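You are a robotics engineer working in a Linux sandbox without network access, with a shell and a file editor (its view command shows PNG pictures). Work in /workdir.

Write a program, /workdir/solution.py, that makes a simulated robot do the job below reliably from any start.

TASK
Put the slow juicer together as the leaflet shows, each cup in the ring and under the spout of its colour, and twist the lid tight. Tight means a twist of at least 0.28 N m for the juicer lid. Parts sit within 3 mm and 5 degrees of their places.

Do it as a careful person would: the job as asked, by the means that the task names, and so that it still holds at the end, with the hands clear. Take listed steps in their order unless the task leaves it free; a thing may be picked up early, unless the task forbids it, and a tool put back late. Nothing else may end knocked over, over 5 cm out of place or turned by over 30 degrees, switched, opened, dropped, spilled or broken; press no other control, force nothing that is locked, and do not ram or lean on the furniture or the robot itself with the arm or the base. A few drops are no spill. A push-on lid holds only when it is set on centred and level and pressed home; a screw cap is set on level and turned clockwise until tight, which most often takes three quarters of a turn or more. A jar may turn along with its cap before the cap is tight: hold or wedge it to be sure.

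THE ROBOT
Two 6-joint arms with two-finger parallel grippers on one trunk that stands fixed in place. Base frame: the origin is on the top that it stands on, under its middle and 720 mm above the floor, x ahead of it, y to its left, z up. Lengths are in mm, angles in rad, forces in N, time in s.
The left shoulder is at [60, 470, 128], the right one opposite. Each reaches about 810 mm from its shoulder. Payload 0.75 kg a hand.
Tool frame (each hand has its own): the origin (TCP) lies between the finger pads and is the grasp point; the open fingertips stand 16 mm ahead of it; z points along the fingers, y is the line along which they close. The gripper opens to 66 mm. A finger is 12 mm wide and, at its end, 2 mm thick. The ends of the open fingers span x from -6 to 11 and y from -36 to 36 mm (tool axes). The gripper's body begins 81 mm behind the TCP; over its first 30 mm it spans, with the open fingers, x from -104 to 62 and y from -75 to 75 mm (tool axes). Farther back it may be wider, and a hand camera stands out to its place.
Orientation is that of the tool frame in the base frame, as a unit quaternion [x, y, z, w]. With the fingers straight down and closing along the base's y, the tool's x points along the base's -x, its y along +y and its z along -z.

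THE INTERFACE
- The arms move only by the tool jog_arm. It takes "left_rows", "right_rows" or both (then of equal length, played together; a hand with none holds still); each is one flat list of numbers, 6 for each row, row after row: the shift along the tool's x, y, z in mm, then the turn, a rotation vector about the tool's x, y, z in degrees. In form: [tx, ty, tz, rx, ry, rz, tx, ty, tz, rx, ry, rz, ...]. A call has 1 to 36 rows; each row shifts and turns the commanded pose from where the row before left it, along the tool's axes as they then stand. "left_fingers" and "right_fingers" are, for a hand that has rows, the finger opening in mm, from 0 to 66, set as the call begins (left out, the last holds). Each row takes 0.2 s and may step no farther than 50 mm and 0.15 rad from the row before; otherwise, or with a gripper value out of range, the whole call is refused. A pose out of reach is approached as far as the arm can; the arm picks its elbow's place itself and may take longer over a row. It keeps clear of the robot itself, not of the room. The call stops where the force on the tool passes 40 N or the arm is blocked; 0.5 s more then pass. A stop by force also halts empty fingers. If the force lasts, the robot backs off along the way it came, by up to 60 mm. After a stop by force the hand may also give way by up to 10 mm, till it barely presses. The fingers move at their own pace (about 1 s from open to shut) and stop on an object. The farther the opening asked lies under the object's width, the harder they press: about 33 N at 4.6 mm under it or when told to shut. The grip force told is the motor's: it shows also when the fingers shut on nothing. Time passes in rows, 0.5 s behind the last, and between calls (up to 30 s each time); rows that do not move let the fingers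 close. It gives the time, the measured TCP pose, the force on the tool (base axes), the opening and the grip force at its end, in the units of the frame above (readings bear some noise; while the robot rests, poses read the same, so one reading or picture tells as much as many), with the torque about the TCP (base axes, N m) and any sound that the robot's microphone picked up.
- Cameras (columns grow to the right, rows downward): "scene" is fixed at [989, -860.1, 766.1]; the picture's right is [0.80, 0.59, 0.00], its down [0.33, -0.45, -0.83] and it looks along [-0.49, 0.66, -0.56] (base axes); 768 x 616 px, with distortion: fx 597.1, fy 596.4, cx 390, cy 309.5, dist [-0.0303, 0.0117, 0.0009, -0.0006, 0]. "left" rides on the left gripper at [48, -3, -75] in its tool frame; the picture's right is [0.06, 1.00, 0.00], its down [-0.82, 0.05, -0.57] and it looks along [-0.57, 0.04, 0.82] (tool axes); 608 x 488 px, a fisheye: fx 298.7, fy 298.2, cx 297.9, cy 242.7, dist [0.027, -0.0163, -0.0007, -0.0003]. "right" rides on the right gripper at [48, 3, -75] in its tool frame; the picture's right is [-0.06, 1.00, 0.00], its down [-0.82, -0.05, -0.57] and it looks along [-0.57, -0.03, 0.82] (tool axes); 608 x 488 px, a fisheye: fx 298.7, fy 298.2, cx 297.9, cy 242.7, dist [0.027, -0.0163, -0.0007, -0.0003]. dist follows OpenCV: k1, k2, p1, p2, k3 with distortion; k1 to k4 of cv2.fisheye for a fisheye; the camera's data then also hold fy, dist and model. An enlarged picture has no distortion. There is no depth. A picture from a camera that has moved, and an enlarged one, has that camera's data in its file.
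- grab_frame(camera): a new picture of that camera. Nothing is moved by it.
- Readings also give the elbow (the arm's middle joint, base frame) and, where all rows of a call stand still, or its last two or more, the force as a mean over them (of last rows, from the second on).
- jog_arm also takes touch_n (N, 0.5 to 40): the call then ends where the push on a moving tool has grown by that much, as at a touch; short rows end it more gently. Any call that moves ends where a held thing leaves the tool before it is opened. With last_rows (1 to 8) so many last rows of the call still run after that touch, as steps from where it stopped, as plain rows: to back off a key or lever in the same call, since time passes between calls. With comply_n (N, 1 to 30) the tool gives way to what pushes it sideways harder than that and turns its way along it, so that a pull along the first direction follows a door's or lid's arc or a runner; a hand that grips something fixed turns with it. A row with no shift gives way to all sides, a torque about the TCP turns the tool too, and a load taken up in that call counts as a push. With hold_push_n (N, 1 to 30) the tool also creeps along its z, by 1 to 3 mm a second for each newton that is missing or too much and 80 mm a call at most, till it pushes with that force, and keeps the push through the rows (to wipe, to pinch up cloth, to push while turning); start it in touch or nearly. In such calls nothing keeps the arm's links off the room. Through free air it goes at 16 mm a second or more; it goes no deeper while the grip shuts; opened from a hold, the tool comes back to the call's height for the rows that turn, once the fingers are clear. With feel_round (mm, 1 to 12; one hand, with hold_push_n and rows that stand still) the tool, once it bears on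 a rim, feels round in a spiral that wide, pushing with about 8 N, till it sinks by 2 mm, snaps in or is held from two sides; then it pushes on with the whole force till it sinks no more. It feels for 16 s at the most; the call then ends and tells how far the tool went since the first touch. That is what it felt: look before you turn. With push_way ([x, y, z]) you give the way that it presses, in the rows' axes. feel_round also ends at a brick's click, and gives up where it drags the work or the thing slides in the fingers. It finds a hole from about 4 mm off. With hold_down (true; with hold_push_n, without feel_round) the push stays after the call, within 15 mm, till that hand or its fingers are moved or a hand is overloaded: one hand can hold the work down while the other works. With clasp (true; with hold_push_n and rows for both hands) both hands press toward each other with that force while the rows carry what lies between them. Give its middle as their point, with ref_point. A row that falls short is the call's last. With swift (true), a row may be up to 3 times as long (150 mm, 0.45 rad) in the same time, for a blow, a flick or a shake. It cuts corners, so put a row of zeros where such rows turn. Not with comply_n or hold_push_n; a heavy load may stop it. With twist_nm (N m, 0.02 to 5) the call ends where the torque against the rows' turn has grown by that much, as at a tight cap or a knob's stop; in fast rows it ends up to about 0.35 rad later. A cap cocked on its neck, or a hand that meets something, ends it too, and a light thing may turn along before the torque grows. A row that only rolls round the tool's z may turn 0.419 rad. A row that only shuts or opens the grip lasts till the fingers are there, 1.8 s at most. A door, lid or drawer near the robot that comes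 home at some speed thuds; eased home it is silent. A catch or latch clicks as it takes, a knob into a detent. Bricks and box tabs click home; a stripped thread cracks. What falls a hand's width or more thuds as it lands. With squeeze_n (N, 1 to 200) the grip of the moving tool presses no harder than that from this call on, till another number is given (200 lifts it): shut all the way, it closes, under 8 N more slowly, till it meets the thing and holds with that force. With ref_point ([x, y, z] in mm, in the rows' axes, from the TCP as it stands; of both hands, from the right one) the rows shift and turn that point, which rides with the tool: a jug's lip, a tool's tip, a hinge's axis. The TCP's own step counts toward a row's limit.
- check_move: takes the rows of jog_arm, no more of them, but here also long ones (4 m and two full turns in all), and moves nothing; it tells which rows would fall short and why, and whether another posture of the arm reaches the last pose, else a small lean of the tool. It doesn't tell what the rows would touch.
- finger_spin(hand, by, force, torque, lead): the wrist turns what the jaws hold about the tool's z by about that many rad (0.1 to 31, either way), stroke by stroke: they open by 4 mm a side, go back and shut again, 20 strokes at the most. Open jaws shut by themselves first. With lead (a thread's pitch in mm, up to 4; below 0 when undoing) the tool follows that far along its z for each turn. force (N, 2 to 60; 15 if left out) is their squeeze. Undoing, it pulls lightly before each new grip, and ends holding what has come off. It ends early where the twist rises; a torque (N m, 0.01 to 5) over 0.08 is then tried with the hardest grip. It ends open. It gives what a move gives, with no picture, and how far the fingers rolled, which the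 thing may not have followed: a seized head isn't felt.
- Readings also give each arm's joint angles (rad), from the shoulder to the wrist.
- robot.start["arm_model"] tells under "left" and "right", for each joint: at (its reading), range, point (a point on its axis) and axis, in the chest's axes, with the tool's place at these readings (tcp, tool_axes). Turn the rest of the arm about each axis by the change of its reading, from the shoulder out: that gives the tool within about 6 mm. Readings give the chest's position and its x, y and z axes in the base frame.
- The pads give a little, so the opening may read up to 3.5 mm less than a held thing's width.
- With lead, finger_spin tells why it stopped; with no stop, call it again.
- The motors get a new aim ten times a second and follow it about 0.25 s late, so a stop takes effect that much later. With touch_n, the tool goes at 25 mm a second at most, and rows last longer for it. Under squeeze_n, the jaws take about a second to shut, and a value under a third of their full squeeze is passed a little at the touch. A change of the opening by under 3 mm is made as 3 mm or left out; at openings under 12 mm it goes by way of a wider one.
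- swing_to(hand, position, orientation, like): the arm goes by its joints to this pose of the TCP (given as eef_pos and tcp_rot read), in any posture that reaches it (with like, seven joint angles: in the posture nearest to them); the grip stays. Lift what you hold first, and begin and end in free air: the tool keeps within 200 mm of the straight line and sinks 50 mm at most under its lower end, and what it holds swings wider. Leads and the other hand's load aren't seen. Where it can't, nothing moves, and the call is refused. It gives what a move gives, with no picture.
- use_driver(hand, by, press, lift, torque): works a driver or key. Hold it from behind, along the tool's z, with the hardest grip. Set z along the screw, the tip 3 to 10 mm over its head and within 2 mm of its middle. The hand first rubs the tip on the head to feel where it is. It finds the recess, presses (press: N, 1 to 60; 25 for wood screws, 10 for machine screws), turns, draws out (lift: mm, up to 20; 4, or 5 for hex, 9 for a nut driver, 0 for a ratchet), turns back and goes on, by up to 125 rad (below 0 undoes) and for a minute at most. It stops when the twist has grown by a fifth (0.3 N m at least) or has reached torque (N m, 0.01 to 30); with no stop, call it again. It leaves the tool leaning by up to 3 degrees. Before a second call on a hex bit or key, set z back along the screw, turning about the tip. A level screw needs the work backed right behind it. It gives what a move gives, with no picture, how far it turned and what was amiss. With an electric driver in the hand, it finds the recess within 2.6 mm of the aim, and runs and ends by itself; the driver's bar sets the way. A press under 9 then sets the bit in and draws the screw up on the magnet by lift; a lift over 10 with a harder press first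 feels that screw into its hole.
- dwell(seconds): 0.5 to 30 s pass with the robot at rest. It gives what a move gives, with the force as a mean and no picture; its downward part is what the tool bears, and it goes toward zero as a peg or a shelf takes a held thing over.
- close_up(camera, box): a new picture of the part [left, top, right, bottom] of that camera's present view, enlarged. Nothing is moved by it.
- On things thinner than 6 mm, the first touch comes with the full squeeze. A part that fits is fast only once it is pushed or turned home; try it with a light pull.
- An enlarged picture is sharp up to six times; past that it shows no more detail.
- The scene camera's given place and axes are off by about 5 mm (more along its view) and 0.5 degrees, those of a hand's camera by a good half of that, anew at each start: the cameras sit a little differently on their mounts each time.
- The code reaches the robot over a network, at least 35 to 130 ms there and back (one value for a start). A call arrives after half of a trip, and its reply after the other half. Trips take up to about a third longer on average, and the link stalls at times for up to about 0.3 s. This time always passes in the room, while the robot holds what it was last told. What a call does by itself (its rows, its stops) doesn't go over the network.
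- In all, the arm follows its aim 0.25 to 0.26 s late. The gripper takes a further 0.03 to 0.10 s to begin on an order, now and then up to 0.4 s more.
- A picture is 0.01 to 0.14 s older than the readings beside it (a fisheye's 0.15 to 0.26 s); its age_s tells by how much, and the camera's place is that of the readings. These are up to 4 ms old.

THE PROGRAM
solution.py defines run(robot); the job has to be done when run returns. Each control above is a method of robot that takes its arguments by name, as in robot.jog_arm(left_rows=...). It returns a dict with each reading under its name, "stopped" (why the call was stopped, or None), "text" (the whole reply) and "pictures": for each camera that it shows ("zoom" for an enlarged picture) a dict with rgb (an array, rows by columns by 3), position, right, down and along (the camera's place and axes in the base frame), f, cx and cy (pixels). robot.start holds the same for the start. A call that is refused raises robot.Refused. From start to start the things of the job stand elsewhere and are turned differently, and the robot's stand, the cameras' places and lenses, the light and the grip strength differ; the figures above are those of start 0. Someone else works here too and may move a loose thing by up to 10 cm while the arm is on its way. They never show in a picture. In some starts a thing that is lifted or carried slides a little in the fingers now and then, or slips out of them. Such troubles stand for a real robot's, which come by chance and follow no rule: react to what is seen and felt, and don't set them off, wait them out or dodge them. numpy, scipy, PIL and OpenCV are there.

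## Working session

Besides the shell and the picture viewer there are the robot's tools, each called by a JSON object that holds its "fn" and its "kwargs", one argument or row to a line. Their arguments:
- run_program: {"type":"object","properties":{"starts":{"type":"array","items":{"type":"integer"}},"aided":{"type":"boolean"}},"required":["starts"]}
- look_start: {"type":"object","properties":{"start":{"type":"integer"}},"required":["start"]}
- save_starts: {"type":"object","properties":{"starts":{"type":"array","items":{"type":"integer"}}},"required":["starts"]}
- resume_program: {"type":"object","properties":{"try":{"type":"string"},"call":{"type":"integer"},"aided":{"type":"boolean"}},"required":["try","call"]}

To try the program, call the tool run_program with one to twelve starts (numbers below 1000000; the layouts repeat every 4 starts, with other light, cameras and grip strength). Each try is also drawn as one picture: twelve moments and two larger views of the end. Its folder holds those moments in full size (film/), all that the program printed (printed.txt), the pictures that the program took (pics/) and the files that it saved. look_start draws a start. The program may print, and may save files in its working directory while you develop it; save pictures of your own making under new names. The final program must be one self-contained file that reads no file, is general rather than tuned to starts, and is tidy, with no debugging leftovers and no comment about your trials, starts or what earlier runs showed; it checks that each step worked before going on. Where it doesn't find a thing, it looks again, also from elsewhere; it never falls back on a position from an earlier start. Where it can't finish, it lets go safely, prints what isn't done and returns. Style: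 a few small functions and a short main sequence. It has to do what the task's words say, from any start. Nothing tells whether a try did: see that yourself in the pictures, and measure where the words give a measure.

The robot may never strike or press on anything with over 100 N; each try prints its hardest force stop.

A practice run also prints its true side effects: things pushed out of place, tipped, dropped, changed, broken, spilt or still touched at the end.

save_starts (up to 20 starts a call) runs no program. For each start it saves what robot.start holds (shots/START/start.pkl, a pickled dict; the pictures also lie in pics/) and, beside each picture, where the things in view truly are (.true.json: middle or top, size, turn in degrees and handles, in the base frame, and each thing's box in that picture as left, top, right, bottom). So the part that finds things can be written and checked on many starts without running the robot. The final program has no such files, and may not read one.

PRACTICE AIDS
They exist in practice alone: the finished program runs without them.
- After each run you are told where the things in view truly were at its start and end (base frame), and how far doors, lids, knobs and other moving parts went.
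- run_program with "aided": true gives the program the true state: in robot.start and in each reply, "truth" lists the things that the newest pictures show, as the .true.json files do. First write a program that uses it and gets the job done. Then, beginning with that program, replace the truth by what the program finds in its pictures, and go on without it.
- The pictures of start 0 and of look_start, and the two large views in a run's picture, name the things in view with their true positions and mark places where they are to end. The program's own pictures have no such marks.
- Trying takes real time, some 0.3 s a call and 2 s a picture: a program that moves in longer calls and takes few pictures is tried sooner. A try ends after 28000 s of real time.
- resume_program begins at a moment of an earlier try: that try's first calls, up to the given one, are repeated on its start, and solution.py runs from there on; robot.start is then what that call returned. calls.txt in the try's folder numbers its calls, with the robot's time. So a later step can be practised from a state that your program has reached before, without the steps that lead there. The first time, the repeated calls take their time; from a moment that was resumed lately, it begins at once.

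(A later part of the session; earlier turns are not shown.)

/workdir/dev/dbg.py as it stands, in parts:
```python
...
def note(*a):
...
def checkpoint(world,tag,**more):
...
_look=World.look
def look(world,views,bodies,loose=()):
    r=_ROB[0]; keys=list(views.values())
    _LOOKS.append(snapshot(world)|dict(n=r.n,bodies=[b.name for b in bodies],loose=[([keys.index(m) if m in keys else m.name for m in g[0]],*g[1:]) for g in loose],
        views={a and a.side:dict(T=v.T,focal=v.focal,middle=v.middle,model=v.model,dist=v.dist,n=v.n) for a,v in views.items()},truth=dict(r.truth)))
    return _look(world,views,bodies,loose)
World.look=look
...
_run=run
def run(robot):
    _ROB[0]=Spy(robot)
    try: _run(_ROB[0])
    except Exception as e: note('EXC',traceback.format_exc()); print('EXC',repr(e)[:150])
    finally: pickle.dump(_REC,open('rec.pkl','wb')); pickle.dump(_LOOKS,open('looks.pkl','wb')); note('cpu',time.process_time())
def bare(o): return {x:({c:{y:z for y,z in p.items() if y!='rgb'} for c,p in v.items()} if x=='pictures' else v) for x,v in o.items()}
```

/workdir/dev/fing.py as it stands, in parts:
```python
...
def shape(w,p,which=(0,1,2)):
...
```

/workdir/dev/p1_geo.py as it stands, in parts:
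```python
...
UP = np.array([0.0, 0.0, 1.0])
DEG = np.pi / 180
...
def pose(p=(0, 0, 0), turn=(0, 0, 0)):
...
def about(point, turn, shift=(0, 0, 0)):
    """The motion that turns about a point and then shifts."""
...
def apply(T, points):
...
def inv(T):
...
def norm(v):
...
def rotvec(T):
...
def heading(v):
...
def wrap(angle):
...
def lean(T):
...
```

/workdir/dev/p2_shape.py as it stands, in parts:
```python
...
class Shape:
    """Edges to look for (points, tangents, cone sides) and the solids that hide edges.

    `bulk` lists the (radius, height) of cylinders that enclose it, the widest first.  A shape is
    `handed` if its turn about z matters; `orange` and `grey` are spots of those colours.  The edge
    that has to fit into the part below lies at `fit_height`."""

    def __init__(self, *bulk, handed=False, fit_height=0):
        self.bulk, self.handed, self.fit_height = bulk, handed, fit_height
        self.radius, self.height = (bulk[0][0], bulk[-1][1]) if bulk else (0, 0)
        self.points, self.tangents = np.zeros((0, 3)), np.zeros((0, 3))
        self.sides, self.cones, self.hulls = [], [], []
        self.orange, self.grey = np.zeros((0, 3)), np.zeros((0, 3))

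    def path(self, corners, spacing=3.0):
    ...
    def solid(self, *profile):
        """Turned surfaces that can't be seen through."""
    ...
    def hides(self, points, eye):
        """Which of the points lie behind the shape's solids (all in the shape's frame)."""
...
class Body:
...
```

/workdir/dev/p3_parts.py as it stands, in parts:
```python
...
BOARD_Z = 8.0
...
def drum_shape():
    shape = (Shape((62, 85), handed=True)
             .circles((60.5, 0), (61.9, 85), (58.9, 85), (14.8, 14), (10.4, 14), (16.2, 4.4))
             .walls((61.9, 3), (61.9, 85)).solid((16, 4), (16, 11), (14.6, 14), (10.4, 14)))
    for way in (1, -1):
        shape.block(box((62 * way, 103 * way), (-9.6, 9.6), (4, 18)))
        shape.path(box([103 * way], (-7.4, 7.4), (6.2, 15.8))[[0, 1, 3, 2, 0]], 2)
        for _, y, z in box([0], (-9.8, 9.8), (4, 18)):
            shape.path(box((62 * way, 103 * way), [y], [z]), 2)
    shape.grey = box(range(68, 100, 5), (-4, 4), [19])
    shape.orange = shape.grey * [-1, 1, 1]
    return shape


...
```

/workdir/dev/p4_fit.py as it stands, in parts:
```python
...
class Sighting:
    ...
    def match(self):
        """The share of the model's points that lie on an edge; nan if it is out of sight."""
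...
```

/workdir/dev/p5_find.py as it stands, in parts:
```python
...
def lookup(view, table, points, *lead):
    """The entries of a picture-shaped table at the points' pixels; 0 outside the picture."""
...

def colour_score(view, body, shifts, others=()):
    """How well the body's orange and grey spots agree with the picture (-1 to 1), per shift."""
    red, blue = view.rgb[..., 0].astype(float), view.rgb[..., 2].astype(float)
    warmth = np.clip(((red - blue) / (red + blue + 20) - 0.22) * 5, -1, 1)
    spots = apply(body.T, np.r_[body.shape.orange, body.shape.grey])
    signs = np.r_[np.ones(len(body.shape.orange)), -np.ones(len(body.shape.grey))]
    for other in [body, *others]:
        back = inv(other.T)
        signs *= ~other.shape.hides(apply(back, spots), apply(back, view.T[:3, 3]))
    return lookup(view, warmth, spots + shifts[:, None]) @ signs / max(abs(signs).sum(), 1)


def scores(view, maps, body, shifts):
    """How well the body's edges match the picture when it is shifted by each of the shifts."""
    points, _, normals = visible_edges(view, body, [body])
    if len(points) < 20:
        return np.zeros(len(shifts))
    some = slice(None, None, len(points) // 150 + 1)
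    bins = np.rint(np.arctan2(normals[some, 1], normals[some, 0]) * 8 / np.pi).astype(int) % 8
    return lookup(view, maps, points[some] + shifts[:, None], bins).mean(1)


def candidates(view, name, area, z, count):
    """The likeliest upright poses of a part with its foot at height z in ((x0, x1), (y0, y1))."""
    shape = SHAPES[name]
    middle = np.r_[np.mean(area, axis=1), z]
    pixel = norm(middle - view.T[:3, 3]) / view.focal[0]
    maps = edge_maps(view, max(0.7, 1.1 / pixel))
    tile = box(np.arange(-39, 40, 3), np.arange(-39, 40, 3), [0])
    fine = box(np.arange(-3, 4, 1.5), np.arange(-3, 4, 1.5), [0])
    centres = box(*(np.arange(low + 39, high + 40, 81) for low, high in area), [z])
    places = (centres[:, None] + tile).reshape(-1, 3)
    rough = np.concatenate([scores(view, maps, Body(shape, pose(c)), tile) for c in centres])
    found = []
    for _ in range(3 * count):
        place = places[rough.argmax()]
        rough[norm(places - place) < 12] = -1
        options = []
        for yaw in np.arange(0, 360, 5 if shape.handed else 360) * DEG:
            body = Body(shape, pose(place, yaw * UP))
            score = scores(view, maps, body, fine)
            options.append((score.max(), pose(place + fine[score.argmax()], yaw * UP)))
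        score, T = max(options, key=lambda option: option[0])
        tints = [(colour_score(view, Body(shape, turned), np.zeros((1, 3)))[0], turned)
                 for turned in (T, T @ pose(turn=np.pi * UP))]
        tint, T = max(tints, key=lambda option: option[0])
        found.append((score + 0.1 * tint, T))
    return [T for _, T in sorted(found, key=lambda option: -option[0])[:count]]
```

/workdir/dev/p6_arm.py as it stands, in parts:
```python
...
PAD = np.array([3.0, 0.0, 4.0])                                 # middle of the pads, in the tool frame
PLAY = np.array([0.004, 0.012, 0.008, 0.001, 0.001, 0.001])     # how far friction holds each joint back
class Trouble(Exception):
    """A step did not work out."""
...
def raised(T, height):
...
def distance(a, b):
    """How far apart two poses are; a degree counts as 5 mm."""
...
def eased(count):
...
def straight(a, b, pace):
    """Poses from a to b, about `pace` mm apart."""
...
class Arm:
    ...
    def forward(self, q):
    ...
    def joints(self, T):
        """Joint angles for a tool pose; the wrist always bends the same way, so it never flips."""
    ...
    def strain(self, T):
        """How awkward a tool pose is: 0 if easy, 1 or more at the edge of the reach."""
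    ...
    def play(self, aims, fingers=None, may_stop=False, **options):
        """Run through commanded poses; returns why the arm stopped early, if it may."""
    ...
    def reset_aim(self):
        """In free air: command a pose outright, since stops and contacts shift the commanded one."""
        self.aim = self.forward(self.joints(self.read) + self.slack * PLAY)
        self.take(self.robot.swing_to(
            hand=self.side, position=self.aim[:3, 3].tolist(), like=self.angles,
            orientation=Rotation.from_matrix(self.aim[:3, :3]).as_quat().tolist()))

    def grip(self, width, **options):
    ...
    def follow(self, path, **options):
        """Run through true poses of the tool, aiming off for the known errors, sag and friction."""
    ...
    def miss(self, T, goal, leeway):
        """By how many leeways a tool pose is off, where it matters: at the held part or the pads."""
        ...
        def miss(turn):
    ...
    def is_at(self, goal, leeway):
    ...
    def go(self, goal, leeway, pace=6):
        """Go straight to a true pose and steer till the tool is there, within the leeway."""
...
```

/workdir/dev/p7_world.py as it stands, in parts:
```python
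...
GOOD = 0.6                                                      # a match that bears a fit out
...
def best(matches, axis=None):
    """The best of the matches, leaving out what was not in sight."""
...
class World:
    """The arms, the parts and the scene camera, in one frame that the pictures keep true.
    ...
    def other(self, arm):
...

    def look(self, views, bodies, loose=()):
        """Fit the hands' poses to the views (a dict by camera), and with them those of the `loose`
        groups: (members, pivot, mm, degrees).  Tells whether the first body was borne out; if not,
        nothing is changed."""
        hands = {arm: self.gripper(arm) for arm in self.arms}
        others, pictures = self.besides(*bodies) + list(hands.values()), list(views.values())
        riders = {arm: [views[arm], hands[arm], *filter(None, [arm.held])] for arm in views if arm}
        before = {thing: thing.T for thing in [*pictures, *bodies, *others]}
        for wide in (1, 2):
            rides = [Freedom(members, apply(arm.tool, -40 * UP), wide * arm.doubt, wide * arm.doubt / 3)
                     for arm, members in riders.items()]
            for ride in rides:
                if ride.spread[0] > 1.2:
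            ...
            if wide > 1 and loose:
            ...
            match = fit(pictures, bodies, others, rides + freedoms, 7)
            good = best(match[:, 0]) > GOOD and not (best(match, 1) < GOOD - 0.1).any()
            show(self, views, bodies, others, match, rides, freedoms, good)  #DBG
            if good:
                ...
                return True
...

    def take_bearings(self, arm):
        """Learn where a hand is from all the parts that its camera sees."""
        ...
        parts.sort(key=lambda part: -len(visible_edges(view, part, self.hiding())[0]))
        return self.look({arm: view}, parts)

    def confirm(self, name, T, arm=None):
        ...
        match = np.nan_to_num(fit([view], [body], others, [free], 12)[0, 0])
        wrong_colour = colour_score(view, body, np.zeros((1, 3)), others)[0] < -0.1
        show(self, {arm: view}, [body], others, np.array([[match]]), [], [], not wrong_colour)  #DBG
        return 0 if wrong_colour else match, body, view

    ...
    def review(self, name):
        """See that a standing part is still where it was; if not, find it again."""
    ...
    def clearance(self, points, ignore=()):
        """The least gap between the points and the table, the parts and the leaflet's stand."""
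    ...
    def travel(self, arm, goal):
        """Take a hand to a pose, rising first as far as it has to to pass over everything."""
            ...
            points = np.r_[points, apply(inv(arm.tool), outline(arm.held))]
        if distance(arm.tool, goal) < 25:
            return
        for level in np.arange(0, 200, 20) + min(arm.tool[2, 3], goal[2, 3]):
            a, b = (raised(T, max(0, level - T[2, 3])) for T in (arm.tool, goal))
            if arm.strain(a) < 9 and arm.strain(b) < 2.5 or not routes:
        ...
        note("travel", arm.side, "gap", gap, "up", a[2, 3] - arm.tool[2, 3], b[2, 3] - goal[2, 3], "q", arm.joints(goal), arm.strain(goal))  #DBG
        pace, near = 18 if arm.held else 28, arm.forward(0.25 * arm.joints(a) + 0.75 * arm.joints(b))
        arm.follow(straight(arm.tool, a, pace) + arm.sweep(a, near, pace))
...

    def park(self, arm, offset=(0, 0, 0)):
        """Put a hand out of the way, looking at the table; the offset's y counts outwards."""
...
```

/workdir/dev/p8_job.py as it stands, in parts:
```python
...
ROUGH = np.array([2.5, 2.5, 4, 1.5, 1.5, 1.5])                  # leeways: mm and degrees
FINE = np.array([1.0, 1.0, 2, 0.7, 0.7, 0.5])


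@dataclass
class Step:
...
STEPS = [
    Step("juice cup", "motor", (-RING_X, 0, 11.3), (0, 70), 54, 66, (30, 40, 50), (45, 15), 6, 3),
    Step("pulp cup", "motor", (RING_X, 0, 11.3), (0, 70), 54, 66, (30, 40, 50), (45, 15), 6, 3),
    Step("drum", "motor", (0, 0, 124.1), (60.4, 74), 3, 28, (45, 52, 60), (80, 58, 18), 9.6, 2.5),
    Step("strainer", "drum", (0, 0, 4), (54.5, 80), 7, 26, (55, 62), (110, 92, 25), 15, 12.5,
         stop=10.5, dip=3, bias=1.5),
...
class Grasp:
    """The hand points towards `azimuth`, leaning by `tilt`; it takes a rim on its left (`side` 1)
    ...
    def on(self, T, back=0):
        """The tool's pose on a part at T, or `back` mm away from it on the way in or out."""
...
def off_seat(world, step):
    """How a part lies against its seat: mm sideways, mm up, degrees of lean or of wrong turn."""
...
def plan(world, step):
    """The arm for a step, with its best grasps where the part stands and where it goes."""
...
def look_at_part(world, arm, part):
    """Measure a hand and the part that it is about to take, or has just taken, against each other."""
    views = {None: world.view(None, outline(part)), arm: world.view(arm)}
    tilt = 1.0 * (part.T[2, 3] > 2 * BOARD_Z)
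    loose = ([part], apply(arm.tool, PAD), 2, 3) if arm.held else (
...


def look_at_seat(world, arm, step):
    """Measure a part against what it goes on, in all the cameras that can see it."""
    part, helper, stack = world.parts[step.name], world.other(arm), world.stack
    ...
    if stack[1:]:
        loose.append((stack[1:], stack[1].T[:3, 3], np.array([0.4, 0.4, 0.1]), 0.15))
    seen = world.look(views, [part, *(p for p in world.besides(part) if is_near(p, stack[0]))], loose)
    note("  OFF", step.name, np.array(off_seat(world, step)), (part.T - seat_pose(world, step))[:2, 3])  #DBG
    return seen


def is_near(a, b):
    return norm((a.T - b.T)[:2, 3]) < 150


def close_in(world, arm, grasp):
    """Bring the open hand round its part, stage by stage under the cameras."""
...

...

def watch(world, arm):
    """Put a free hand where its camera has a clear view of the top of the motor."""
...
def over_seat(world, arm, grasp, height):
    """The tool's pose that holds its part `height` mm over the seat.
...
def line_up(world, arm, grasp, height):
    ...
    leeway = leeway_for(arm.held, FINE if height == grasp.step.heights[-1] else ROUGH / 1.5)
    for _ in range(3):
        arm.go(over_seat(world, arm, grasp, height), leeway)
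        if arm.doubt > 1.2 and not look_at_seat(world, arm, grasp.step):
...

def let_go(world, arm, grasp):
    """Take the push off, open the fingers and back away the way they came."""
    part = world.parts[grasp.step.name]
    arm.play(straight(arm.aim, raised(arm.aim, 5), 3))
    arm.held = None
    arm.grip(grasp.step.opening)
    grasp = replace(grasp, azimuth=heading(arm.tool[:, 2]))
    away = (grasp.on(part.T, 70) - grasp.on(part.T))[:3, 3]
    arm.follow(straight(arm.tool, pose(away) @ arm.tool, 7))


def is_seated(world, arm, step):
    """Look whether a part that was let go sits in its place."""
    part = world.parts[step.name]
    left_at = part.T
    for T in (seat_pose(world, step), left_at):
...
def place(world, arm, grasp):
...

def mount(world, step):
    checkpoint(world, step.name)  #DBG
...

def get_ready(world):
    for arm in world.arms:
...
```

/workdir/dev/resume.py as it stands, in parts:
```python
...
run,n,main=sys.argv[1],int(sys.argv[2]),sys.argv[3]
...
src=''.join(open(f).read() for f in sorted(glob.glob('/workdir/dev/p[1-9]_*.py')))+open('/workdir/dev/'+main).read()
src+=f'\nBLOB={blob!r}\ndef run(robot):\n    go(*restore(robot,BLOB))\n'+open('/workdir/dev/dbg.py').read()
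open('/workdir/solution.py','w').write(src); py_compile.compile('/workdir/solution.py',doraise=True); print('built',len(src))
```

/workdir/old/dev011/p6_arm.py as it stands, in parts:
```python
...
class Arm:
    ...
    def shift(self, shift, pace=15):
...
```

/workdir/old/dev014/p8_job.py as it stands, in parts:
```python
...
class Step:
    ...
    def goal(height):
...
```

```bash
cd /workdir; grep -v 'steer\|OFF\|STOPPED\|look' runs/019_start5/log.txt | cut -c1-220 | head -90
```

```text
[484|586] STROKE 66 0.03 0 None turned [  0.5   0.2 -39.7] torque [ 8. -5. 10.] [-3.1 -5.5 -2. ] 66.00 66.00
[485|586] TRUTH after ('lid', -7.0, [469.0, -45.0, 241.0], 0) ('drum', 86.0, [469.0, -45.0, 168.0], 0)
[491|598] STROKE 66 0.10 0 None turned [  0.5  -0.1 -39.9] torque [ 2. -3.  8.] [-3.1 -5.6 -2.5] 66.00 66.00
[492|598] TRUTH after ('lid', -7.0, [469.0, -45.0, 241.0], 0) ('drum', 86.0, [469.0, -45.0, 168.0], 0)
[498|609] STROKE 66 0.20 0 None turned [  0.3   0.1 -39.8] torque [-1.  0.  5.] [-2.6 -5.7 -1.4] 66.00 66.00
[499|609] TRUTH after ('lid', -7.0, [469.0, -45.0, 241.0], 0) ('drum', 86.0, [469.0, -45.0, 168.0], 0)
[509|620] STROKE 0 0.55 0 stopped in row 4 ( turned [ 0.1 -0.6 -6.4] torque [ 18. -27.   1.] [-1.3 -0.7 -0.1] 47.60 47.20
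[510|620] TRUTH after ('lid', -8.0, [468.0, -45.0, 241.0], 0) ('drum', 85.0, [469.0, -45.0, 168.0], 0)
[520|632] STROKE 0 0.70 0 stopped in row 6 ( turned [ 0.4 -0.8 -8.3] torque [ 12. -22.   1.] [-3.4 -1.3  0.2] 47.60 47.20
[521|632] TRUTH after ('lid', -7.0, [468.0, -46.0, 241.0], 0) ('drum', 85.0, [469.0, -46.0, 168.0], 0)
[531|644] STROKE 0 0.45 -6 stopped in row 10  turned [  0.8  -1.2 -16.5] torque [  4. -10.  -6.] [ 0.2 -0.8 -2.6] 46.60 44.60
[532|644] TRUTH after ('lid', -7.0, [466.0, -50.0, 243.0], 3) ('drum', 85.0, [468.0, -48.0, 170.0], 3)
[542|660] STROKE 0 0.55 -6 None turned [  1.1  -1.  -39.8] torque [ 8. -4. 47.] [ 0.1 -3.1  1.6] 46.80 42.60
[543|660] TRUTH after ('lid', -8.0, [461.0, -56.0, 247.0], 7) ('drum', 85.0, [466.0, -50.0, 174.0], 7)
[552|676] STROKE 0 0.70 -6 None turned [  1.4  -0.7 -39.1] torque [11. -7. 60.] [ 0.7 -3.   0.5] 47.20 44.20
[553|676] TRUTH after ('lid', -8.0, [465.0, -51.0, 244.0], 4) ('drum', 85.0, [468.0, -48.0, 171.0], 4)
[559|681]  BADLOOK lid s:47/84,24,40,93,13|l:43/73,26,34,78,25|r:40/19,34,22 [0.1 0. ] [0.6 0. ] [1.2 0.4] [0.1 0. ] [0.3 0. ] est [ -1.9  -0.8 197.    0.4] TRUE [ -1.  -7. 197.   3.]
[564|697] STROKE 0 0.90 -6 None turned [  0.7  -1.2 -39.4] torque [ -8. -15.  49.] [ 1.2 -1.5  0.2] 47.20 44.00
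[565|697] TRUTH after ('lid', -9.0, [460.0, -55.0, 247.0], 7) ('drum', 84.0, [467.0, -49.0, 175.0], 7)
[571|702]  BADLOOK lid s:40/83,68,71,93,21|l:33/74,61,63,77,69|r:37/53,46,58 [0.3 0.1] [0.2 0. ] [1.  1.7] [0.2 0. ] [0.4 0.1] est [ -0.4  -6.3 199.6   1.8] TRUE [  0.  -1. 198.   0.]
[575|717] STROKE 0 0.55 -14 None turned [  0.5  -0.8 -39.6] torque [ 3. -4. 35.] [ 1.1 -2.8  0.2] 44.80 42.20
[576|717] TRUTH after ('lid', -8.0, [463.0, -52.0, 245.0], 4) ('drum', 85.0, [467.0, -48.0, 172.0], 4)
[585|734] STROKE 0 0.70 -14 None turned [  0.8  -0.7 -39.8] torque [-9. -4. 31.] [ 0.4 -1.   1.3] 44.40 42.00
[586|734] TRUTH after ('lid', -8.0, [464.0, -53.0, 245.0], 4) ('drum', 85.0, [467.0, -49.0, 172.0], 4)
[588|735] TRUTH open ('lid', -7.0, [469.0, -46.0, 241.0], 0) ('drum', 85.0, [469.0, -46.0, 168.0], 0)
[588|735] cpu 16.25
```

```bash
cd /workdir
python3 - <<'E'
def sub(p,*pairs):
    s=open(p).read()
    for a,b in pairs:
        assert s.count(a)==1,(p,a,s.count(a))
        s=s.replace(a,b)
    open(p,'w').write(s)
sub('dev/p2_shape.py',('''        self.orange, self.grey = np.zeros((0, 3)), np.zeros((0, 3))
''','''        self.orange, self.grey, self.veil = np.zeros((0, 3)), np.zeros((0, 3)), self
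'''),('''`handed` if its turn about z matters; `orange` and `grey` are spots of those colours.  The edge
    that has to fit into the part below lies at `fit_height`."""''','''`handed` if its turn about z matters; `orange` and `grey` are spots of those colours, and `veil`
    is what hides or pales colours.  The edge that has to fit into the part below lies at `fit_height`."""'''))
sub('dev/p3_parts.py',('''    shape.orange = shape.grey * [-1, 1, 1]
''','''    shape.orange, shape.veil = shape.grey * [-1, 1, 1], Shape().solid((62, 0), (62, 85))
'''))
sub('dev/p5_find.py',('''def colour_score(view, body, shifts, others=()):
    """How well the body's orange and grey spots agree with the picture (-1 to 1), per shift."""''','''def colour_score(view, body, others=()):
    """How well the body's orange and grey spots agree with the picture, from -1 to 1."""'''),
('''~other.shape.hides(apply(back, spots)''','''~other.shape.veil.hides(apply(back, spots)'''),
('''    return lookup(view, warmth, spots + shifts[:, None]) @ signs / max(abs(signs).sum(), 1)
''','''    return lookup(view, warmth, spots) @ signs / max(abs(signs).sum(), 6)
'''),
('''        tints = [(colour_score(view, Body(shape, turned), np.zeros((1, 3)))[0], turned)
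                 for turned in (T, T @ pose(turn=np.pi * UP))]
        tint, T = max(tints, key=lambda option: option[0])
        found.append((score + 0.1 * tint, T))
''','''        found.append((score + 0.1 * max(colour_score(view, Body(shape, way)) for way in both_ways(T)), T))
'''),
('''def scores(view''','''def both_ways(T):
    return T, T @ pose(turn=np.pi * UP)


def scores(view'''))
sub('dev/p6_arm.py',('''        self.aim = self.forward(self.joints(self.read) + self.slack * PLAY)
''','''        self.aim = raised(self.read, 8)
'''))
sub('dev/p7_world.py',
('''        wrong_colour = colour_score(view, body, np.zeros((1, 3)), others)[0] < -0.1
''','''        former = self.parts.get(name, body).T
        body.T = max(both_ways(body.T), key=lambda T: colour_score(view, Body(body.shape, T), others)
                     + 0.2 * T[:3, 0] @ former[:3, 0])
        wrong_colour = colour_score(view, body, others) < -0.1 and not body.shape.handed
'''),
('''        if distance(arm.tool, goal) < 25:
            return
        for level in np.arange(0, 200, 20) + min(arm.tool[2, 3], goal[2, 3]):
''','''        if norm(rotvec(inv(arm.aim) @ arm.read)) > 3 * DEG:
            arm.reset_aim()
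        if distance(arm.tool, goal) < 25:
            return
        low, high = sorted([arm.tool[2, 3], goal[2, 3]])
        for level in np.arange(low, high + 200, 20):
'''),
('''        pace, near = 18''','''        if gap < 0:
            raise Trouble(f"the {arm.side} hand has no clear way")
        pace, near = 18'''),
('''        return self.look({arm: view}, parts)
''','''        return self.look({arm: view}, parts, key=parts)
'''),
('''    def look(self, views, bodies, loose=()):
        """Fit the hands' poses to the views (a dict by camera), and with them those of the `loose`
        groups: (members, pivot, mm, degrees).  Tells whether the first body was borne out; if not,
        nothing is changed."""''','''    def look(self, views, bodies, loose=(), key=()):
        """Fit the hands' poses to the views (a dict by camera), and with them those of the `loose`
        groups: (members, pivot, mm, degrees).  Tells whether the first body (or most of the `key`
        ones) was borne out; if not, nothing is changed."""'''),
('''            good = best(match[:, 0]) > GOOD and not (best(match, 1) < GOOD - 0.1).any()
''','''            clear = [m > GOOD for m in best(match, 0)[:max(len(key), 1)] if not np.isnan(m)]
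            good = 2 * sum(clear) > len(clear) and not (best(match, 1) < GOOD - 0.1).any()
'''))
sub('dev/dbg.py',('def look(world,views,bodies,loose=()):','def look(world,views,bodies,loose=(),**kw):'),('return _look(world,views,bodies,loose)','return _look(world,views,bodies,loose,**kw)'),
('bodies=[b.name for b in bodies],loose','kw={k:len(v) for k,v in kw.items()},bodies=[b.name for b in bodies],loose'))

s=open('dev/p8_job.py').read()
a=s.index('def close_in('); b=s.index('def watch(')
s=s[:a]+'''def approach(world, arm, grasp):
    """Bring the open hand before its part, and see that the part is still there."""
    part = world.parts[grasp.step.name]
    arm.grip(grasp.step.opening)
    world.travel(arm, raised(grasp.on(part.T, 65), 45 * is_on_table(part)))
    look_at_part(world, arm, part)
    arm.go(grasp.on(part.T, 65), ROUGH)


def take_hold(world, arm, grasp):
    """Bring the open fingers round the part under the cameras, and shut them."""
    part = world.parts[grasp.step.name]
    for _ in range(3):
        look_at_part(world, arm, part)
        if arm.is_at(grasp.on(part.T), 2 * FINE):
            break
        arm.go(grasp.on(part.T), 1.5 * FINE)
    note("grasp miss", arm.miss(arm.tool, grasp.on(part.T), 1))  #DBG
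    arm.grip(0)
    note("width", arm.width)  #DBG
    if not holds(arm, grasp.step):
        raise Trouble(f"the fingers missed the {part.name}")


def holds(arm, step):
    return -2 < (arm.width - step.width) / (1 + step.width / 25) < 3


def pick(world, arm, grasp):
    part = world.parts[grasp.step.name]
    approach(world, arm, grasp)
    take_hold(world, arm, grasp)
    arm.held, arm.in_hand = part, inv(arm.tool) @ part.T
    arm.follow(straight(arm.tool, raised(arm.tool, 30), 5))
    look_at_part(world, arm, part)


'''+s[b:]
s=s.replace("tilt = 1.0 * (part.T[2, 3] > 2 * BOARD_Z)","tilt = 0 if is_on_table(part) else 1")
s=s.replace('''def is_near(a, b):''','''def is_on_table(part):
    return part.T[2, 3] < 3 * BOARD_Z


def is_near(a, b):''')
s=s.replace('''    for _ in range(3):
        arm.go(over_seat(world, arm, grasp, height), leeway)''','''    leeway[2] = 4
    for _ in range(3):
        arm.go(over_seat(world, arm, grasp, height), leeway)''')
a=s.index('def let_go('); b=s.index('def is_seated(')
s=s[:a]+'''def let_go(world, arm, grasp):
    """Take the push off, open the fingers and back away the way they came."""
    arm.play(straight(arm.aim, raised(arm.aim, 5), 3))
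    arm.held = None
    arm.grip(grasp.step.opening)
    back_off(arm, grasp)


def back_off(arm, grasp):
    grasp = replace(grasp, azimuth=heading(arm.tool[:, 2]))
    away = (grasp.on(pose(), 70) - grasp.on(pose()))[:3, 3]
    arm.follow(straight(arm.tool, pose(away) @ arm.tool, 7))


'''+s[b:]
a=s.index('def mount('); b=s.index('def get_ready(')
s=s[:a]+'''def put_back(world, arm, grasp, home):
    """Stand a held part where it came from."""
    tool = home @ inv(arm.in_hand)
    tool = about(home[:3, 3], (grasp.azimuth - heading(tool[:, 2])) * UP) @ tool
    world.travel(arm, raised(tool, 40))
    world.take_bearings(arm)
    arm.go(raised(tool, 15), ROUGH)
    arm.follow(straight(arm.tool, raised(tool, -8), 3))
    let_go(world, arm, grasp)


def recover(world, arm, grasp, home):
    """After trouble: get the hand empty and out of the way."""
    if arm.held and holds(arm, grasp.step):
        put_back(world, arm, grasp, home)
    elif arm.held or arm.width < grasp.step.opening - 2 or world.clearance(apply(arm.tool, [PAD])) < 20:
        let_go(world, arm, grasp)
    world.park(arm)
    world.take_bearings(arm)


def mount(world, step):
    """Put a part in its place, in several attempts if need be."""
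    checkpoint(world, step.name)  #DBG
    for _ in range(5):
        world.review(step.name)
        home = world.parts[step.name].T
        arm, take, give = plan(world, step)
        try:
            if not step.seat[0]:
                watch(world, world.other(arm))
            pick(world, arm, take)
            place(world, arm, give)
            if not is_seated(world, arm, step):
                raise Trouble(f"the {step.name} does not sit in its place")
            world.stack += [world.parts[step.name]] * (not step.seat[0])
            return
        except Trouble as trouble:
            print("trying again:", trouble)
            note("TROUBLE", trouble)  #DBG
            checkpoint(world, "trouble", arm=arm.side, home=home, grasp=vars(take) | {"step": step.name})  #DBG
            recover(world, arm, take, home)
    raise Trouble(f"the {step.name} could not be put in its place")


def plan_twist(world, step):
    """The arm and the grasp from which the lid is turned through a stroke most easily."""
    lid, options = world.parts[step.name], []
    for arm, tilt in product(world.arms, np.arange(50, 71, 5) * DEG):
        grasp = Grasp(step, heading(lid.T[:3, 3] - arm.shoulder) + STROKE / 2, tilt, 1)
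        cost = max(arm.strain(grasp.turned(-turn).on(lid.T, back))
                   for turn in np.linspace(0, STROKE, 5) for back in (0, 65))
        options.append((cost + tilt, arm, grasp))
    return min(options, key=lambda option: option[0])[1:]


def turn_lid(world, arm, grasp, torque):
    """One clockwise stroke about the motor's axis, pressing lightly; tells whether the twist rose."""
    lid = world.parts[grasp.step.name].T
    axis = np.r_[world.stack[0].T[:2, 3], lid[2, 3]]
    upright = about(lid[:3, 3], np.cross(lid[:3, 2], UP), axis - lid[:3, 3]) @ arm.tool
    arm.follow(straight(arm.tool, raised(upright, -3), 2))
    path = [about(axis, -turn * UP) @ raised(upright, -4) for turn in np.linspace(0, STROKE, 31)[1:]]
    stopped = arm.follow(path, may_stop=True, twist_nm=torque)
    note("stroke", stopped, arm.miss(arm.tool, path[-1], 1))  #DBG
    arm.grip(grasp.step.opening)
    return "torque grew" in (stopped or "")


def is_screwed_down(world, arm, step):
    """Look whether the lid has gone down its thread, with the drum still flat on the motor."""
    seen = look_at_seat(world, arm, step, rocking=True)
    aside, height, angle = off_seat(world, step)
    return seen and aside < 2 and height < -LID_TRAVEL + 1.5 and max(angle, lean(world.stack[1].T) / DEG) < 1.5


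def tighten(world, step):
    """Twist the lid by its chute, stroke by stroke, till the twist has risen past the mark."""
    checkpoint(world, "twist")  #DBG
    lid = world.parts[step.name]
    arm, grasp = plan_twist(world, step)
    watch(world, world.other(arm))
    arm.reset_aim()
    approach(world, arm, grasp)
    for torque in [0.45] * 7 + [0.32] * 5:
        take_hold(world, arm, grasp)
        stopped = turn_lid(world, arm, grasp, torque)
        if is_screwed_down(world, arm, step) and stopped:
            return back_off(arm, grasp)
        turned = wrap(heading(arm.tool[:, 2]) - grasp.azimuth)
        arm.follow([grasp.turned(share * turned).on(lid.T) for share in 1 - eased(15)])
    back_off(arm, grasp)
    raise Trouble("the lid did not come tight")


'''+s[b:]
s=s.replace('''def look_at_seat(world, arm, step):
    """Measure a part against what it goes on, in all the cameras that can see it."""''','''def look_at_seat(world, arm, step, rocking=False):
    """Measure a part against what it goes on, in all the cameras that can see it.  `rocking` allows
    for the whole stack leaning on the motor."""''').replace('''        loose.append((stack[1:], stack[1].T[:3, 3], np.array([0.4, 0.4, 0.1]), 0.15))
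''','''        loose.append((stack[1:], stack[1].T[:3, 3], np.array([0.4, 0.4, 0.1]), 0.15))
    if rocking:
        loose.insert(0, (stack[1:], stack[1].T[:3, 3], 0.7, np.array([1, 1, 0.3])))
''').replace('''FINE = np.array([1.0, 1.0, 2, 0.7, 0.7, 0.5])
''','''FINE = np.array([1.0, 1.0, 2, 0.7, 0.7, 0.5])
STROKE = 60 * DEG                                               # one turn of the hand at the lid
LID_TRAVEL = 4.0                                                # how far the thread draws the lid down
''')
open('dev/p8_job.py','w').write(s)
open('dev/m1.py','w').write('''def run(robot):
    world = World(robot)
    get_ready(world)
    for step in STEPS:
        mount(world, step)
        if step.name == "lid":
            tighten(world, step)
    for arm in world.arms:
        world.park(arm)
    print("done")
''')
E
dev/build.sh m1.py; cat > dev/summ.sh <<'E'
#!/bin/bash
# short summary of runs with prefix
for d in /workdir/runs/$1_start*; do echo "== $(basename $d) $(tail -1 $d/log.txt) badlooks $(grep -c BADLOOK $d/log.txt) linedup $(grep -c 'lined up' $d/log.txt) strokes $(grep -c '\] stroke' $d/log.txt) mingap $(grep -o 'gap [-0-9.]*' $d/log.txt | cut -d' ' -f2 | sort -n | head -1)"; grep 'TROUBLE\|TEXT\|STOPPED\|Error\|Trouble:\|Refused:' $d/log.txt | grep -v 'torque grew' | cut -c1-${2:-200} | head -${3:-8}; done
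E
chmod +x dev/summ.sh
```

```text
1493 ../solution.py
```

{"fn": "run_program", "kwargs": {
  "starts": [4,2,3,0,1,6,7,8],
  "aided": true
}}

```text
start 4: the program ran to its end; ended at 441 s after 399 calls; force stops 0; side effects: none; picture: runs/020_start4/film.png
truly, at the start (base frame, mm): juicer motor middle [470.0, -50.0, 87.0], turned 89.0 degrees; juice cup middle [537.0, -410.0, 56.0], turned 90.0 degrees; pulp cup middle [548.0, 354.0, 56.0], turned 99.0 degrees; juicer drum middle [399.0, -340.0, 51.0], turned 90.0 degrees; juicer strainer middle [561.0, 214.0, 46.0], turned 99.0 degrees; juicer auger middle [537.0, -280.0, 51.0], turned 90.0 degrees; juicer pusher middle [416.0, 168.0, 50.0], turned 99.0 degrees; juicer lid middle [407.0, 308.0, 51.0], turned 99.0 degrees; grey draining board middle [477.0, 264.0, 4.0], turned 99.0 degrees; juicer leaflet middle [187.0, -25.0, 133.0], turned 95.0 degrees; white draining board middle [459.0, -340.0, 4.0], turned 90.0 degrees
truly, at the end (base frame, mm): juicer motor middle [470.0, -50.0, 87.0], turned 89.0 degrees; juice cup middle [467.0, -158.0, 60.0], turned 131.0 degrees; pulp cup middle [470.0, 58.0, 60.0], turned 47.0 degrees; juicer drum middle [469.0, -51.0, 168.0], turned 88.0 degrees; juicer strainer middle [472.0, -51.0, 177.0], turned 98.0 degrees; juicer auger middle [537.0, -280.0, 51.0], turned 90.0 degrees; juicer pusher middle [416.0, 168.0, 50.0], turned 99.0 degrees; juicer lid middle [407.0, 308.0, 51.0], turned 99.0 degrees; white draining board middle [459.0, -340.0, 4.0], turned 90.0 degrees; grey draining board middle [477.0, 264.0, 4.0], turned 99.0 degrees; juicer leaflet middle [187.0, -25.0, 133.0], turned 95.0 degrees
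trying again: the juice cup is not where it should be
trying again: the strainer does not sit in its place
trying again: the strainer is not where it should be
EXC Trouble('the strainer was not found')

start 2: the program ran to its end; ended at 303 s after 230 calls; force stops 5, the hardest at 42 N; side effects: none; picture: runs/020_start2/film.png
truly, at the start (base frame, mm): juicer motor middle [500.0, -16.0, 87.0], turned 81.0 degrees; juice cup middle [556.0, -403.0, 56.0], turned 93.0 degrees; pulp cup middle [542.0, 398.0, 56.0], turned 90.0 degrees; juicer drum middle [415.0, -340.0, 51.0], turned 93.0 degrees; juicer strainer middle [532.0, 258.0, 46.0], turned 90.0 degrees; juicer auger middle [550.0, -273.0, 51.0], turned 93.0 degrees; juicer pusher middle [382.0, 234.0, 50.0], turned 90.0 degrees; juicer lid middle [395.0, 374.0, 51.0], turned 90.0 degrees; grey draining board middle [457.0, 320.0, 4.0], turned 90.0 degrees; white draining board middle [475.0, -337.0, 4.0], turned 93.0 degrees; juicer leaflet middle [164.0, -14.0, 133.0], turned 91.0 degrees
truly, at the end (base frame, mm): juicer motor middle [500.0, -16.0, 87.0], turned 81.0 degrees; juice cup middle [481.0, -122.0, 60.0], turned 144.0 degrees; pulp cup middle [517.0, 91.0, 60.0], turned 29.0 degrees; juicer drum middle [422.0, -316.0, 51.0], turned 94.0 degrees; juicer strainer middle [532.0, 258.0, 46.0], turned 90.0 degrees; juicer auger middle [550.0, -272.0, 51.0], turned 93.0 degrees; juicer pusher middle [382.0, 234.0, 50.0], turned 90.0 degrees; juicer lid middle [395.0, 374.0, 51.0], turned 90.0 degrees; juicer leaflet middle [164.0, -14.0, 133.0], turned 91.0 degrees; grey draining board middle [457.0, 320.0, 4.0], turned 90.0 degrees; white draining board middle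 [475.0, -335.0, 4.0], turned 93.0 degrees
trying again: stopped in row 3 (right hand): the force on the tool passed its limit at 42 N (the readings are from after the stop); the commanded pose is now the measured one
trying again: stopped in row 3 (right hand): the force on the tool passed its limit at 41 N (the readings are from after the stop); the commanded pose is now the measured one
trying again: stopped in row 3 (right hand): the force on the tool passed its limit at 40 N (the readings are from after the stop); the commanded pose is now the measured one
trying again: stopped in row 3 (right hand): the force on the tool passed its limit at 40 N (the readings are from after the stop); the commanded pose is now the measured one
trying again: stopped in row 3 (right hand): the force on the tool passed its limit at 40 N (the readings are from after the stop); the commanded pose is now the measured one
EXC Trouble('the drum could not be put in its place')

start 3: the program ran to its end; ended at 617 s after 492 calls; force stops 0; side effects: none; picture: runs/020_start3/film.png
truly, at the start (base frame, mm): juicer motor middle [469.0, -45.0, 87.0], turned 88.0 degrees; juice cup middle [553.0, -410.0, 56.0], turned 90.0 degrees; pulp cup middle [561.0, 362.0, 56.0], turned 81.0 degrees; juicer drum middle [415.0, -340.0, 51.0], turned 90.0 degrees; juicer strainer middle [529.0, 226.0, 46.0], turned 81.0 degrees; juicer auger middle [553.0, -280.0, 51.0], turned 90.0 degrees; juicer pusher middle [378.0, 227.0, 50.0], turned 81.0 degrees; juicer lid middle [413.0, 363.0, 51.0], turned 81.0 degrees; grey draining board middle [465.0, 299.0, 4.0], turned 81.0 degrees; white draining board middle [475.0, -340.0, 4.0], turned 90.0 degrees; juicer leaflet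 middle [169.0, -58.0, 133.0], turned 86.0 degrees
truly, at the end (base frame, mm): juicer motor middle [469.0, -45.0, 87.0], turned 88.0 degrees; juice cup middle [464.0, -154.0, 60.0], turned 149.0 degrees; pulp cup middle [474.0, 64.0, 60.0], turned 35.0 degrees; juicer drum middle [469.0, -44.0, 168.0], turned 87.0 degrees; juicer strainer middle [469.0, -44.0, 167.0], turned 63.0 degrees; juicer auger middle [469.0, -45.0, 182.0], turned 88.0 degrees; juicer pusher middle [470.0, -44.0, 273.0], turned 106.0 degrees; juicer lid middle [469.0, -44.0, 241.0], turned -21.0 degrees; white draining board middle [475.0, -340.0, 4.0], turned 90.0 degrees; grey draining board middle [465.0, 299.0, 4.0], turned 81.0 degrees
done

start 0: the program ran to its end; ended at 587 s after 471 calls; force stops 0; side effects: none; picture: runs/020_start0/film.png
truly, at the start (base frame, mm): juicer motor middle [470.0, -50.0, 87.0], turned 89.0 degrees; juice cup middle [537.0, -410.0, 56.0], turned 90.0 degrees; pulp cup middle [548.0, 354.0, 56.0], turned 99.0 degrees; juicer drum middle [399.0, -340.0, 51.0], turned 90.0 degrees; juicer strainer middle [560.0, 215.0, 46.0], turned 99.0 degrees; juicer auger middle [537.0, -280.0, 51.0], turned 90.0 degrees; juicer pusher middle [416.0, 168.0, 50.0], turned 99.0 degrees; juicer lid middle [407.0, 308.0, 51.0], turned 99.0 degrees; juicer leaflet middle [187.0, -25.0, 133.0], turned 95.0 degrees; grey draining board middle [477.0, 264.0, 4.0], turned 99.0 degrees; white draining board middle [459.0, -340.0, 4.0], turned 90.0 degrees
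truly, at the end (base frame, mm): juicer motor middle [470.0, -50.0, 87.0], turned 89.0 degrees; juice cup middle [467.0, -157.0, 60.0], turned 93.0 degrees; pulp cup middle [470.0, 59.0, 60.0], turned 49.0 degrees; juicer drum middle [469.0, -49.0, 168.0], turned 90.0 degrees; juicer strainer middle [469.0, -50.0, 167.0], turned 57.0 degrees; juicer auger middle [469.0, -50.0, 182.0], turned 89.0 degrees; juicer pusher middle [469.0, -48.0, 273.0], turned 110.0 degrees; juicer lid middle [469.0, -49.0, 241.0], turned 5.0 degrees; white draining board middle [459.0, -340.0, 4.0], turned 90.0 degrees; grey draining board middle [477.0, 264.0, 4.0], turned 99.0 degrees
trying again: the juice cup is not where it should be
done

start 1: the program ran to its end; ended at 418 s after 314 calls; force stops 0; side effects: none; picture: runs/020_start1/film.png
truly, at the start (base frame, mm): juicer motor middle [469.0, -45.0, 87.0], turned 86.0 degrees; juice cup middle [572.0, -418.0, 56.0], turned 97.0 degrees; pulp cup middle [537.0, 378.0, 56.0], turned 90.0 degrees; juicer drum middle [426.0, -366.0, 51.0], turned 97.0 degrees; juicer strainer middle [528.0, 238.0, 46.0], turned 90.0 degrees; juicer auger middle [556.0, -289.0, 51.0], turned 97.0 degrees; juicer pusher middle [378.0, 214.0, 50.0], turned 90.0 degrees; juicer lid middle [390.0, 354.0, 51.0], turned 90.0 degrees; juicer leaflet middle [173.0, -33.0, 133.0], turned 92.0 degrees; grey draining board middle [453.0, 300.0, 4.0], turned 90.0 degrees; white draining board middle [486.0, -358.0, 4.0], turned 97.0 degrees
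truly, at the end (base frame, mm): juicer motor middle [469.0, -45.0, 87.0], turned 86.0 degrees; juice cup middle [461.0, -152.0, 60.0], turned 159.0 degrees; pulp cup middle [476.0, 62.0, 60.0], turned 37.0 degrees; juicer drum middle [468.0, -45.0, 168.0], turned 86.0 degrees; juicer strainer middle [468.0, -43.0, 177.0], turned 59.0 degrees; juicer auger middle [556.0, -289.0, 51.0], turned 97.0 degrees; juicer pusher middle [378.0, 214.0, 50.0], turned 90.0 degrees; juicer lid middle [390.0, 354.0, 51.0], turned 90.0 degrees; juicer leaflet middle [173.0, -33.0, 133.0], turned 92.0 degrees; white draining board middle [486.0, -358.0, 4.0], turned 97.0 degrees; grey draining board middle [453.0, 300.0, 4.0], turned 90.0 degrees
trying again: the strainer does not sit in its place
trying again: the strainer is not where it should be
trying again: the strainer is not where it should be
trying again: the strainer is not where it should be
trying again: the fingers missed the strainer
EXC Trouble('the strainer could not be put in its place')

start 6: the program ran to its end; ended at 348 s after 251 calls; force stops 5, the hardest at 46 N; side effects: none; picture: runs/020_start6/film.png
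truly, at the start (base frame, mm): juicer motor middle [500.0, -16.0, 87.0], turned 81.0 degrees; juice cup middle [556.0, -403.0, 56.0], turned 93.0 degrees; pulp cup middle [542.0, 398.0, 56.0], turned 90.0 degrees; juicer drum middle [415.0, -340.0, 51.0], turned 93.0 degrees; juicer strainer middle [532.0, 258.0, 46.0], turned 90.0 degrees; juicer auger middle [550.0, -273.0, 51.0], turned 93.0 degrees; juicer pusher middle [382.0, 234.0, 50.0], turned 90.0 degrees; juicer lid middle [395.0, 374.0, 51.0], turned 90.0 degrees; juicer leaflet middle [164.0, -14.0, 133.0], turned 91.0 degrees; grey draining board middle [457.0, 320.0, 4.0], turned 90.0 degrees; white draining board middle [475.0, -337.0, 4.0], turned 93.0 degrees
truly, at the end (base frame, mm): juicer motor middle [500.0, -16.0, 87.0], turned 81.0 degrees; juice cup middle [481.0, -123.0, 60.0], turned 135.0 degrees; pulp cup middle [517.0, 91.0, 60.0], turned 28.0 degrees; juicer drum middle [421.0, -327.0, 51.0], turned 93.0 degrees; juicer strainer middle [532.0, 258.0, 46.0], turned 90.0 degrees; juicer auger middle [549.0, -273.0, 51.0], turned 93.0 degrees; juicer pusher middle [382.0, 234.0, 50.0], turned 90.0 degrees; juicer lid middle [395.0, 374.0, 51.0], turned 90.0 degrees; juicer leaflet middle [164.0, -14.0, 133.0], turned 91.0 degrees; grey draining board middle [457.0, 320.0, 4.0], turned 90.0 degrees; white draining board middle [474.0, -336.0, 4.0], turned 93.0 degrees
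trying again: stopped in row 2 (right hand): the force on the tool passed its limit at 45 N (the readings are from after the stop); the commanded pose is now the measured one
trying again: stopped in row 3 (right hand): the force on the tool passed its limit at 42 N (the readings are from after the stop); the commanded pose is now the measured one
trying again: stopped in row 2 (right hand): the force on the tool passed its limit at 43 N (the readings are from after the stop); the commanded pose is now the measured one
trying again: stopped in row 2 (right hand): the force on the tool passed its limit at 41 N (the readings are from after the stop); the commanded pose is now the measured one
trying again: stopped in row 2 (right hand): the force on the tool passed its limit at 46 N (the readings are from after the stop); the commanded pose is now the measured one
EXC Trouble('the drum could not be put in its place')

start 7: the program ran to its end; ended at 701 s after 558 calls; force stops 0; side effects: none; picture: runs/020_start7/film.png
truly, at the start (base frame, mm): juicer motor middle [469.0, -45.0, 87.0], turned 88.0 degrees; juice cup middle [553.0, -410.0, 56.0], turned 90.0 degrees; pulp cup middle [561.0, 362.0, 56.0], turned 81.0 degrees; juicer drum middle [415.0, -340.0, 51.0], turned 90.0 degrees; juicer strainer middle [529.0, 226.0, 46.0], turned 81.0 degrees; juicer auger middle [553.0, -280.0, 51.0], turned 90.0 degrees; juicer pusher middle [378.0, 227.0, 50.0], turned 81.0 degrees; juicer lid middle [413.0, 363.0, 51.0], turned 81.0 degrees; grey draining board middle [465.0, 299.0, 4.0], turned 81.0 degrees; white draining board middle [475.0, -340.0, 4.0], turned 90.0 degrees
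truly, at the end (base frame, mm): juicer motor middle [469.0, -45.0, 87.0], turned 88.0 degrees; juice cup middle [465.0, -152.0, 60.0], turned 150.0 degrees; pulp cup middle [474.0, 64.0, 60.0], turned 39.0 degrees; juicer drum middle [469.0, -44.0, 168.0], turned 86.0 degrees; juicer strainer middle [469.0, -43.0, 167.0], turned 83.0 degrees; juicer auger middle [469.0, -45.0, 182.0], turned 88.0 degrees; juicer pusher middle [469.0, -45.0, 273.0], turned 94.0 degrees; juicer lid middle [469.0, -44.0, 241.0], turned -11.0 degrees; white draining board middle [475.0, -340.0, 4.0], turned 90.0 degrees; grey draining board middle [465.0, 299.0, 4.0], turned 81.0 degrees
done

start 8: the program ran to its end; ended at 502 s after 409 calls; force stops 0; side effects: none; picture: runs/020_start8/film.png
truly, at the start (base frame, mm): juicer motor middle [470.0, -50.0, 87.0], turned 89.0 degrees; juice cup middle [537.0, -410.0, 56.0], turned 90.0 degrees; pulp cup middle [548.0, 354.0, 56.0], turned 99.0 degrees; juicer drum middle [399.0, -340.0, 51.0], turned 90.0 degrees; juicer strainer middle [560.0, 215.0, 46.0], turned 99.0 degrees; juicer auger middle [537.0, -280.0, 51.0], turned 90.0 degrees; juicer pusher middle [416.0, 168.0, 50.0], turned 99.0 degrees; juicer lid middle [407.0, 308.0, 51.0], turned 99.0 degrees; grey draining board middle [477.0, 264.0, 4.0], turned 99.0 degrees; juicer leaflet middle [187.0, -25.0, 133.0], turned 95.0 degrees; white draining board middle [459.0, -340.0, 4.0], turned 90.0 degrees
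truly, at the end (base frame, mm): juicer motor middle [470.0, -50.0, 87.0], turned 89.0 degrees; juice cup middle [466.0, -158.0, 60.0], turned 150.0 degrees; pulp cup middle [470.0, 58.0, 60.0], turned 50.0 degrees; juicer drum middle [469.0, -50.0, 168.0], turned 89.0 degrees; juicer strainer middle [469.0, -50.0, 167.0], turned 55.0 degrees; juicer auger middle [470.0, -50.0, 182.0], turned 90.0 degrees; juicer pusher middle [416.0, 168.0, 50.0], turned 99.0 degrees; juicer lid middle [407.0, 308.0, 51.0], turned 99.0 degrees; juicer leaflet middle [187.0, -24.0, 133.0], turned 95.0 degrees; white draining board middle [459.0, -340.0, 4.0], turned 90.0 degrees; grey draining board middle [477.0, 264.0, 4.0], turned 99.0 degrees
trying again: the auger does not sit in its place
trying again: the auger is not where it should be
trying again: the auger is not where it should be
trying again: the auger is not where it should be
trying again: the auger is not where it should be
EXC Trouble('the auger could not be put in its place')
```

```bash
cd /workdir; dev/summ.sh 020
```

```text
== 020_start0 [471|587] cpu 119.52 badlooks 6 linedup 7 strokes 2 mingap 28
[30|37] TROUBLE the juice cup is not where it should be
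== 020_start1 [314|418] cpu 97.52 badlooks 10 linedup 4 strokes 0 mingap 28
[212|241] TROUBLE the strainer does not sit in its place
[229|272] TROUBLE the strainer is not where it should be
[258|318] TROUBLE the strainer is not where it should be
[280|358] TROUBLE the strainer is not where it should be
[308|406] TROUBLE the fingers missed the strainer
<run_path>.Trouble: the strainer could not be put in its place
== 020_start2 [230|302] cpu 67.14 badlooks 2 linedup 2 strokes 0 mingap 28
[122|144] STOPPED stopped in row 3 (right hand): the force on the tool passed its limit at 42 N (the readings are from after the stop); the commanded pose is now the measured one
[122|144] TROUBLE stopped in row 3 (right hand): the force on the tool passed its limit at 42 N (the readings are from after the stop); the commanded pose is now the measured one
[148|180] STOPPED stopped in row 3 (right hand): the force on the tool passed its limit at 41 N (the readings are from after the stop); the commanded pose is now the measured one
[148|180] TROUBLE stopped in row 3 (right hand): the force on the tool passed its limit at 41 N (the readings are from after the stop); the commanded pose is now the measured one
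[173|215] STOPPED stopped in row 3 (right hand): the force on the tool passed its limit at 40 N (the readings are from after the stop); the commanded pose is now the measured one
[173|215] TROUBLE stopped in row 3 (right hand): the force on the tool passed its limit at 40 N (the readings are from after the stop); the commanded pose is now the measured one
[198|255] STOPPED stopped in row 3 (right hand): the force on the tool passed its limit at 40 N (the readings are from after the stop); the commanded pose is now the measured one
[198|255] TROUBLE stopped in row 3 (right hand): the force on the tool passed its limit at 40 N (the readings are from after the stop); the commanded pose is now the measured one
== 020_start3 [492|617] cpu 114.96 badlooks 0 linedup 7 strokes 2 mingap 28
== 020_start4 [399|435] cpu 121.32 badlooks 17 linedup 6 strokes 0 mingap 28
[26|34] TROUBLE the juice cup is not where it should be
[330|352] TROUBLE the strainer does not sit in its place
[343|379] TROUBLE the strainer is not where it should be
<run_path>.Trouble: the strainer was not found
== 020_start6 [251|348] cpu 58.76 badlooks 0 linedup 2 strokes 0 mingap 28
[141|183] STOPPED stopped in row 2 (right hand): the force on the tool passed its limit at 45 N (the readings are from after the stop); the commanded pose is now the measured one
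[141|183] TROUBLE stopped in row 2 (right hand): the force on the tool passed its limit at 45 N (the readings are from after the stop); the commanded pose is now the measured one
[166|221] STOPPED stopped in row 3 (right hand): the force on the tool passed its limit at 42 N (the readings are from after the stop); the commanded pose is now the measured one
[166|221] TROUBLE stopped in row 3 (right hand): the force on the tool passed its limit at 42 N (the readings are from after the stop); the commanded pose is now the measured one
[191|259] STOPPED stopped in row 2 (right hand): the force on the tool passed its limit at 43 N (the readings are from after the stop); the commanded pose is now the measured one
[191|259] TROUBLE stopped in row 2 (right hand): the force on the tool passed its limit at 43 N (the readings are from after the stop); the commanded pose is now the measured one
[220|300] STOPPED stopped in row 2 (right hand): the force on the tool passed its limit at 41 N (the readings are from after the stop); the commanded pose is now the measured one
[220|300] TROUBLE stopped in row 2 (right hand): the force on the tool passed its limit at 41 N (the readings are from after the stop); the commanded pose is now the measured one
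== 020_start7 [558|701] cpu 130.24 badlooks 4 linedup 9 strokes 2 mingap 28
== 020_start8 [409|502] cpu 106.92 badlooks 9 linedup 5 strokes 0 mingap 28
[321|353] TROUBLE the auger does not sit in its place
[345|392] TROUBLE the auger is not where it should be
[374|433] TROUBLE the auger is not where it should be
[393|465] TROUBLE the auger is not where it should be
[406|490] TROUBLE the auger is not where it should be
<run_path>.Trouble: the auger could not be put in its place
```

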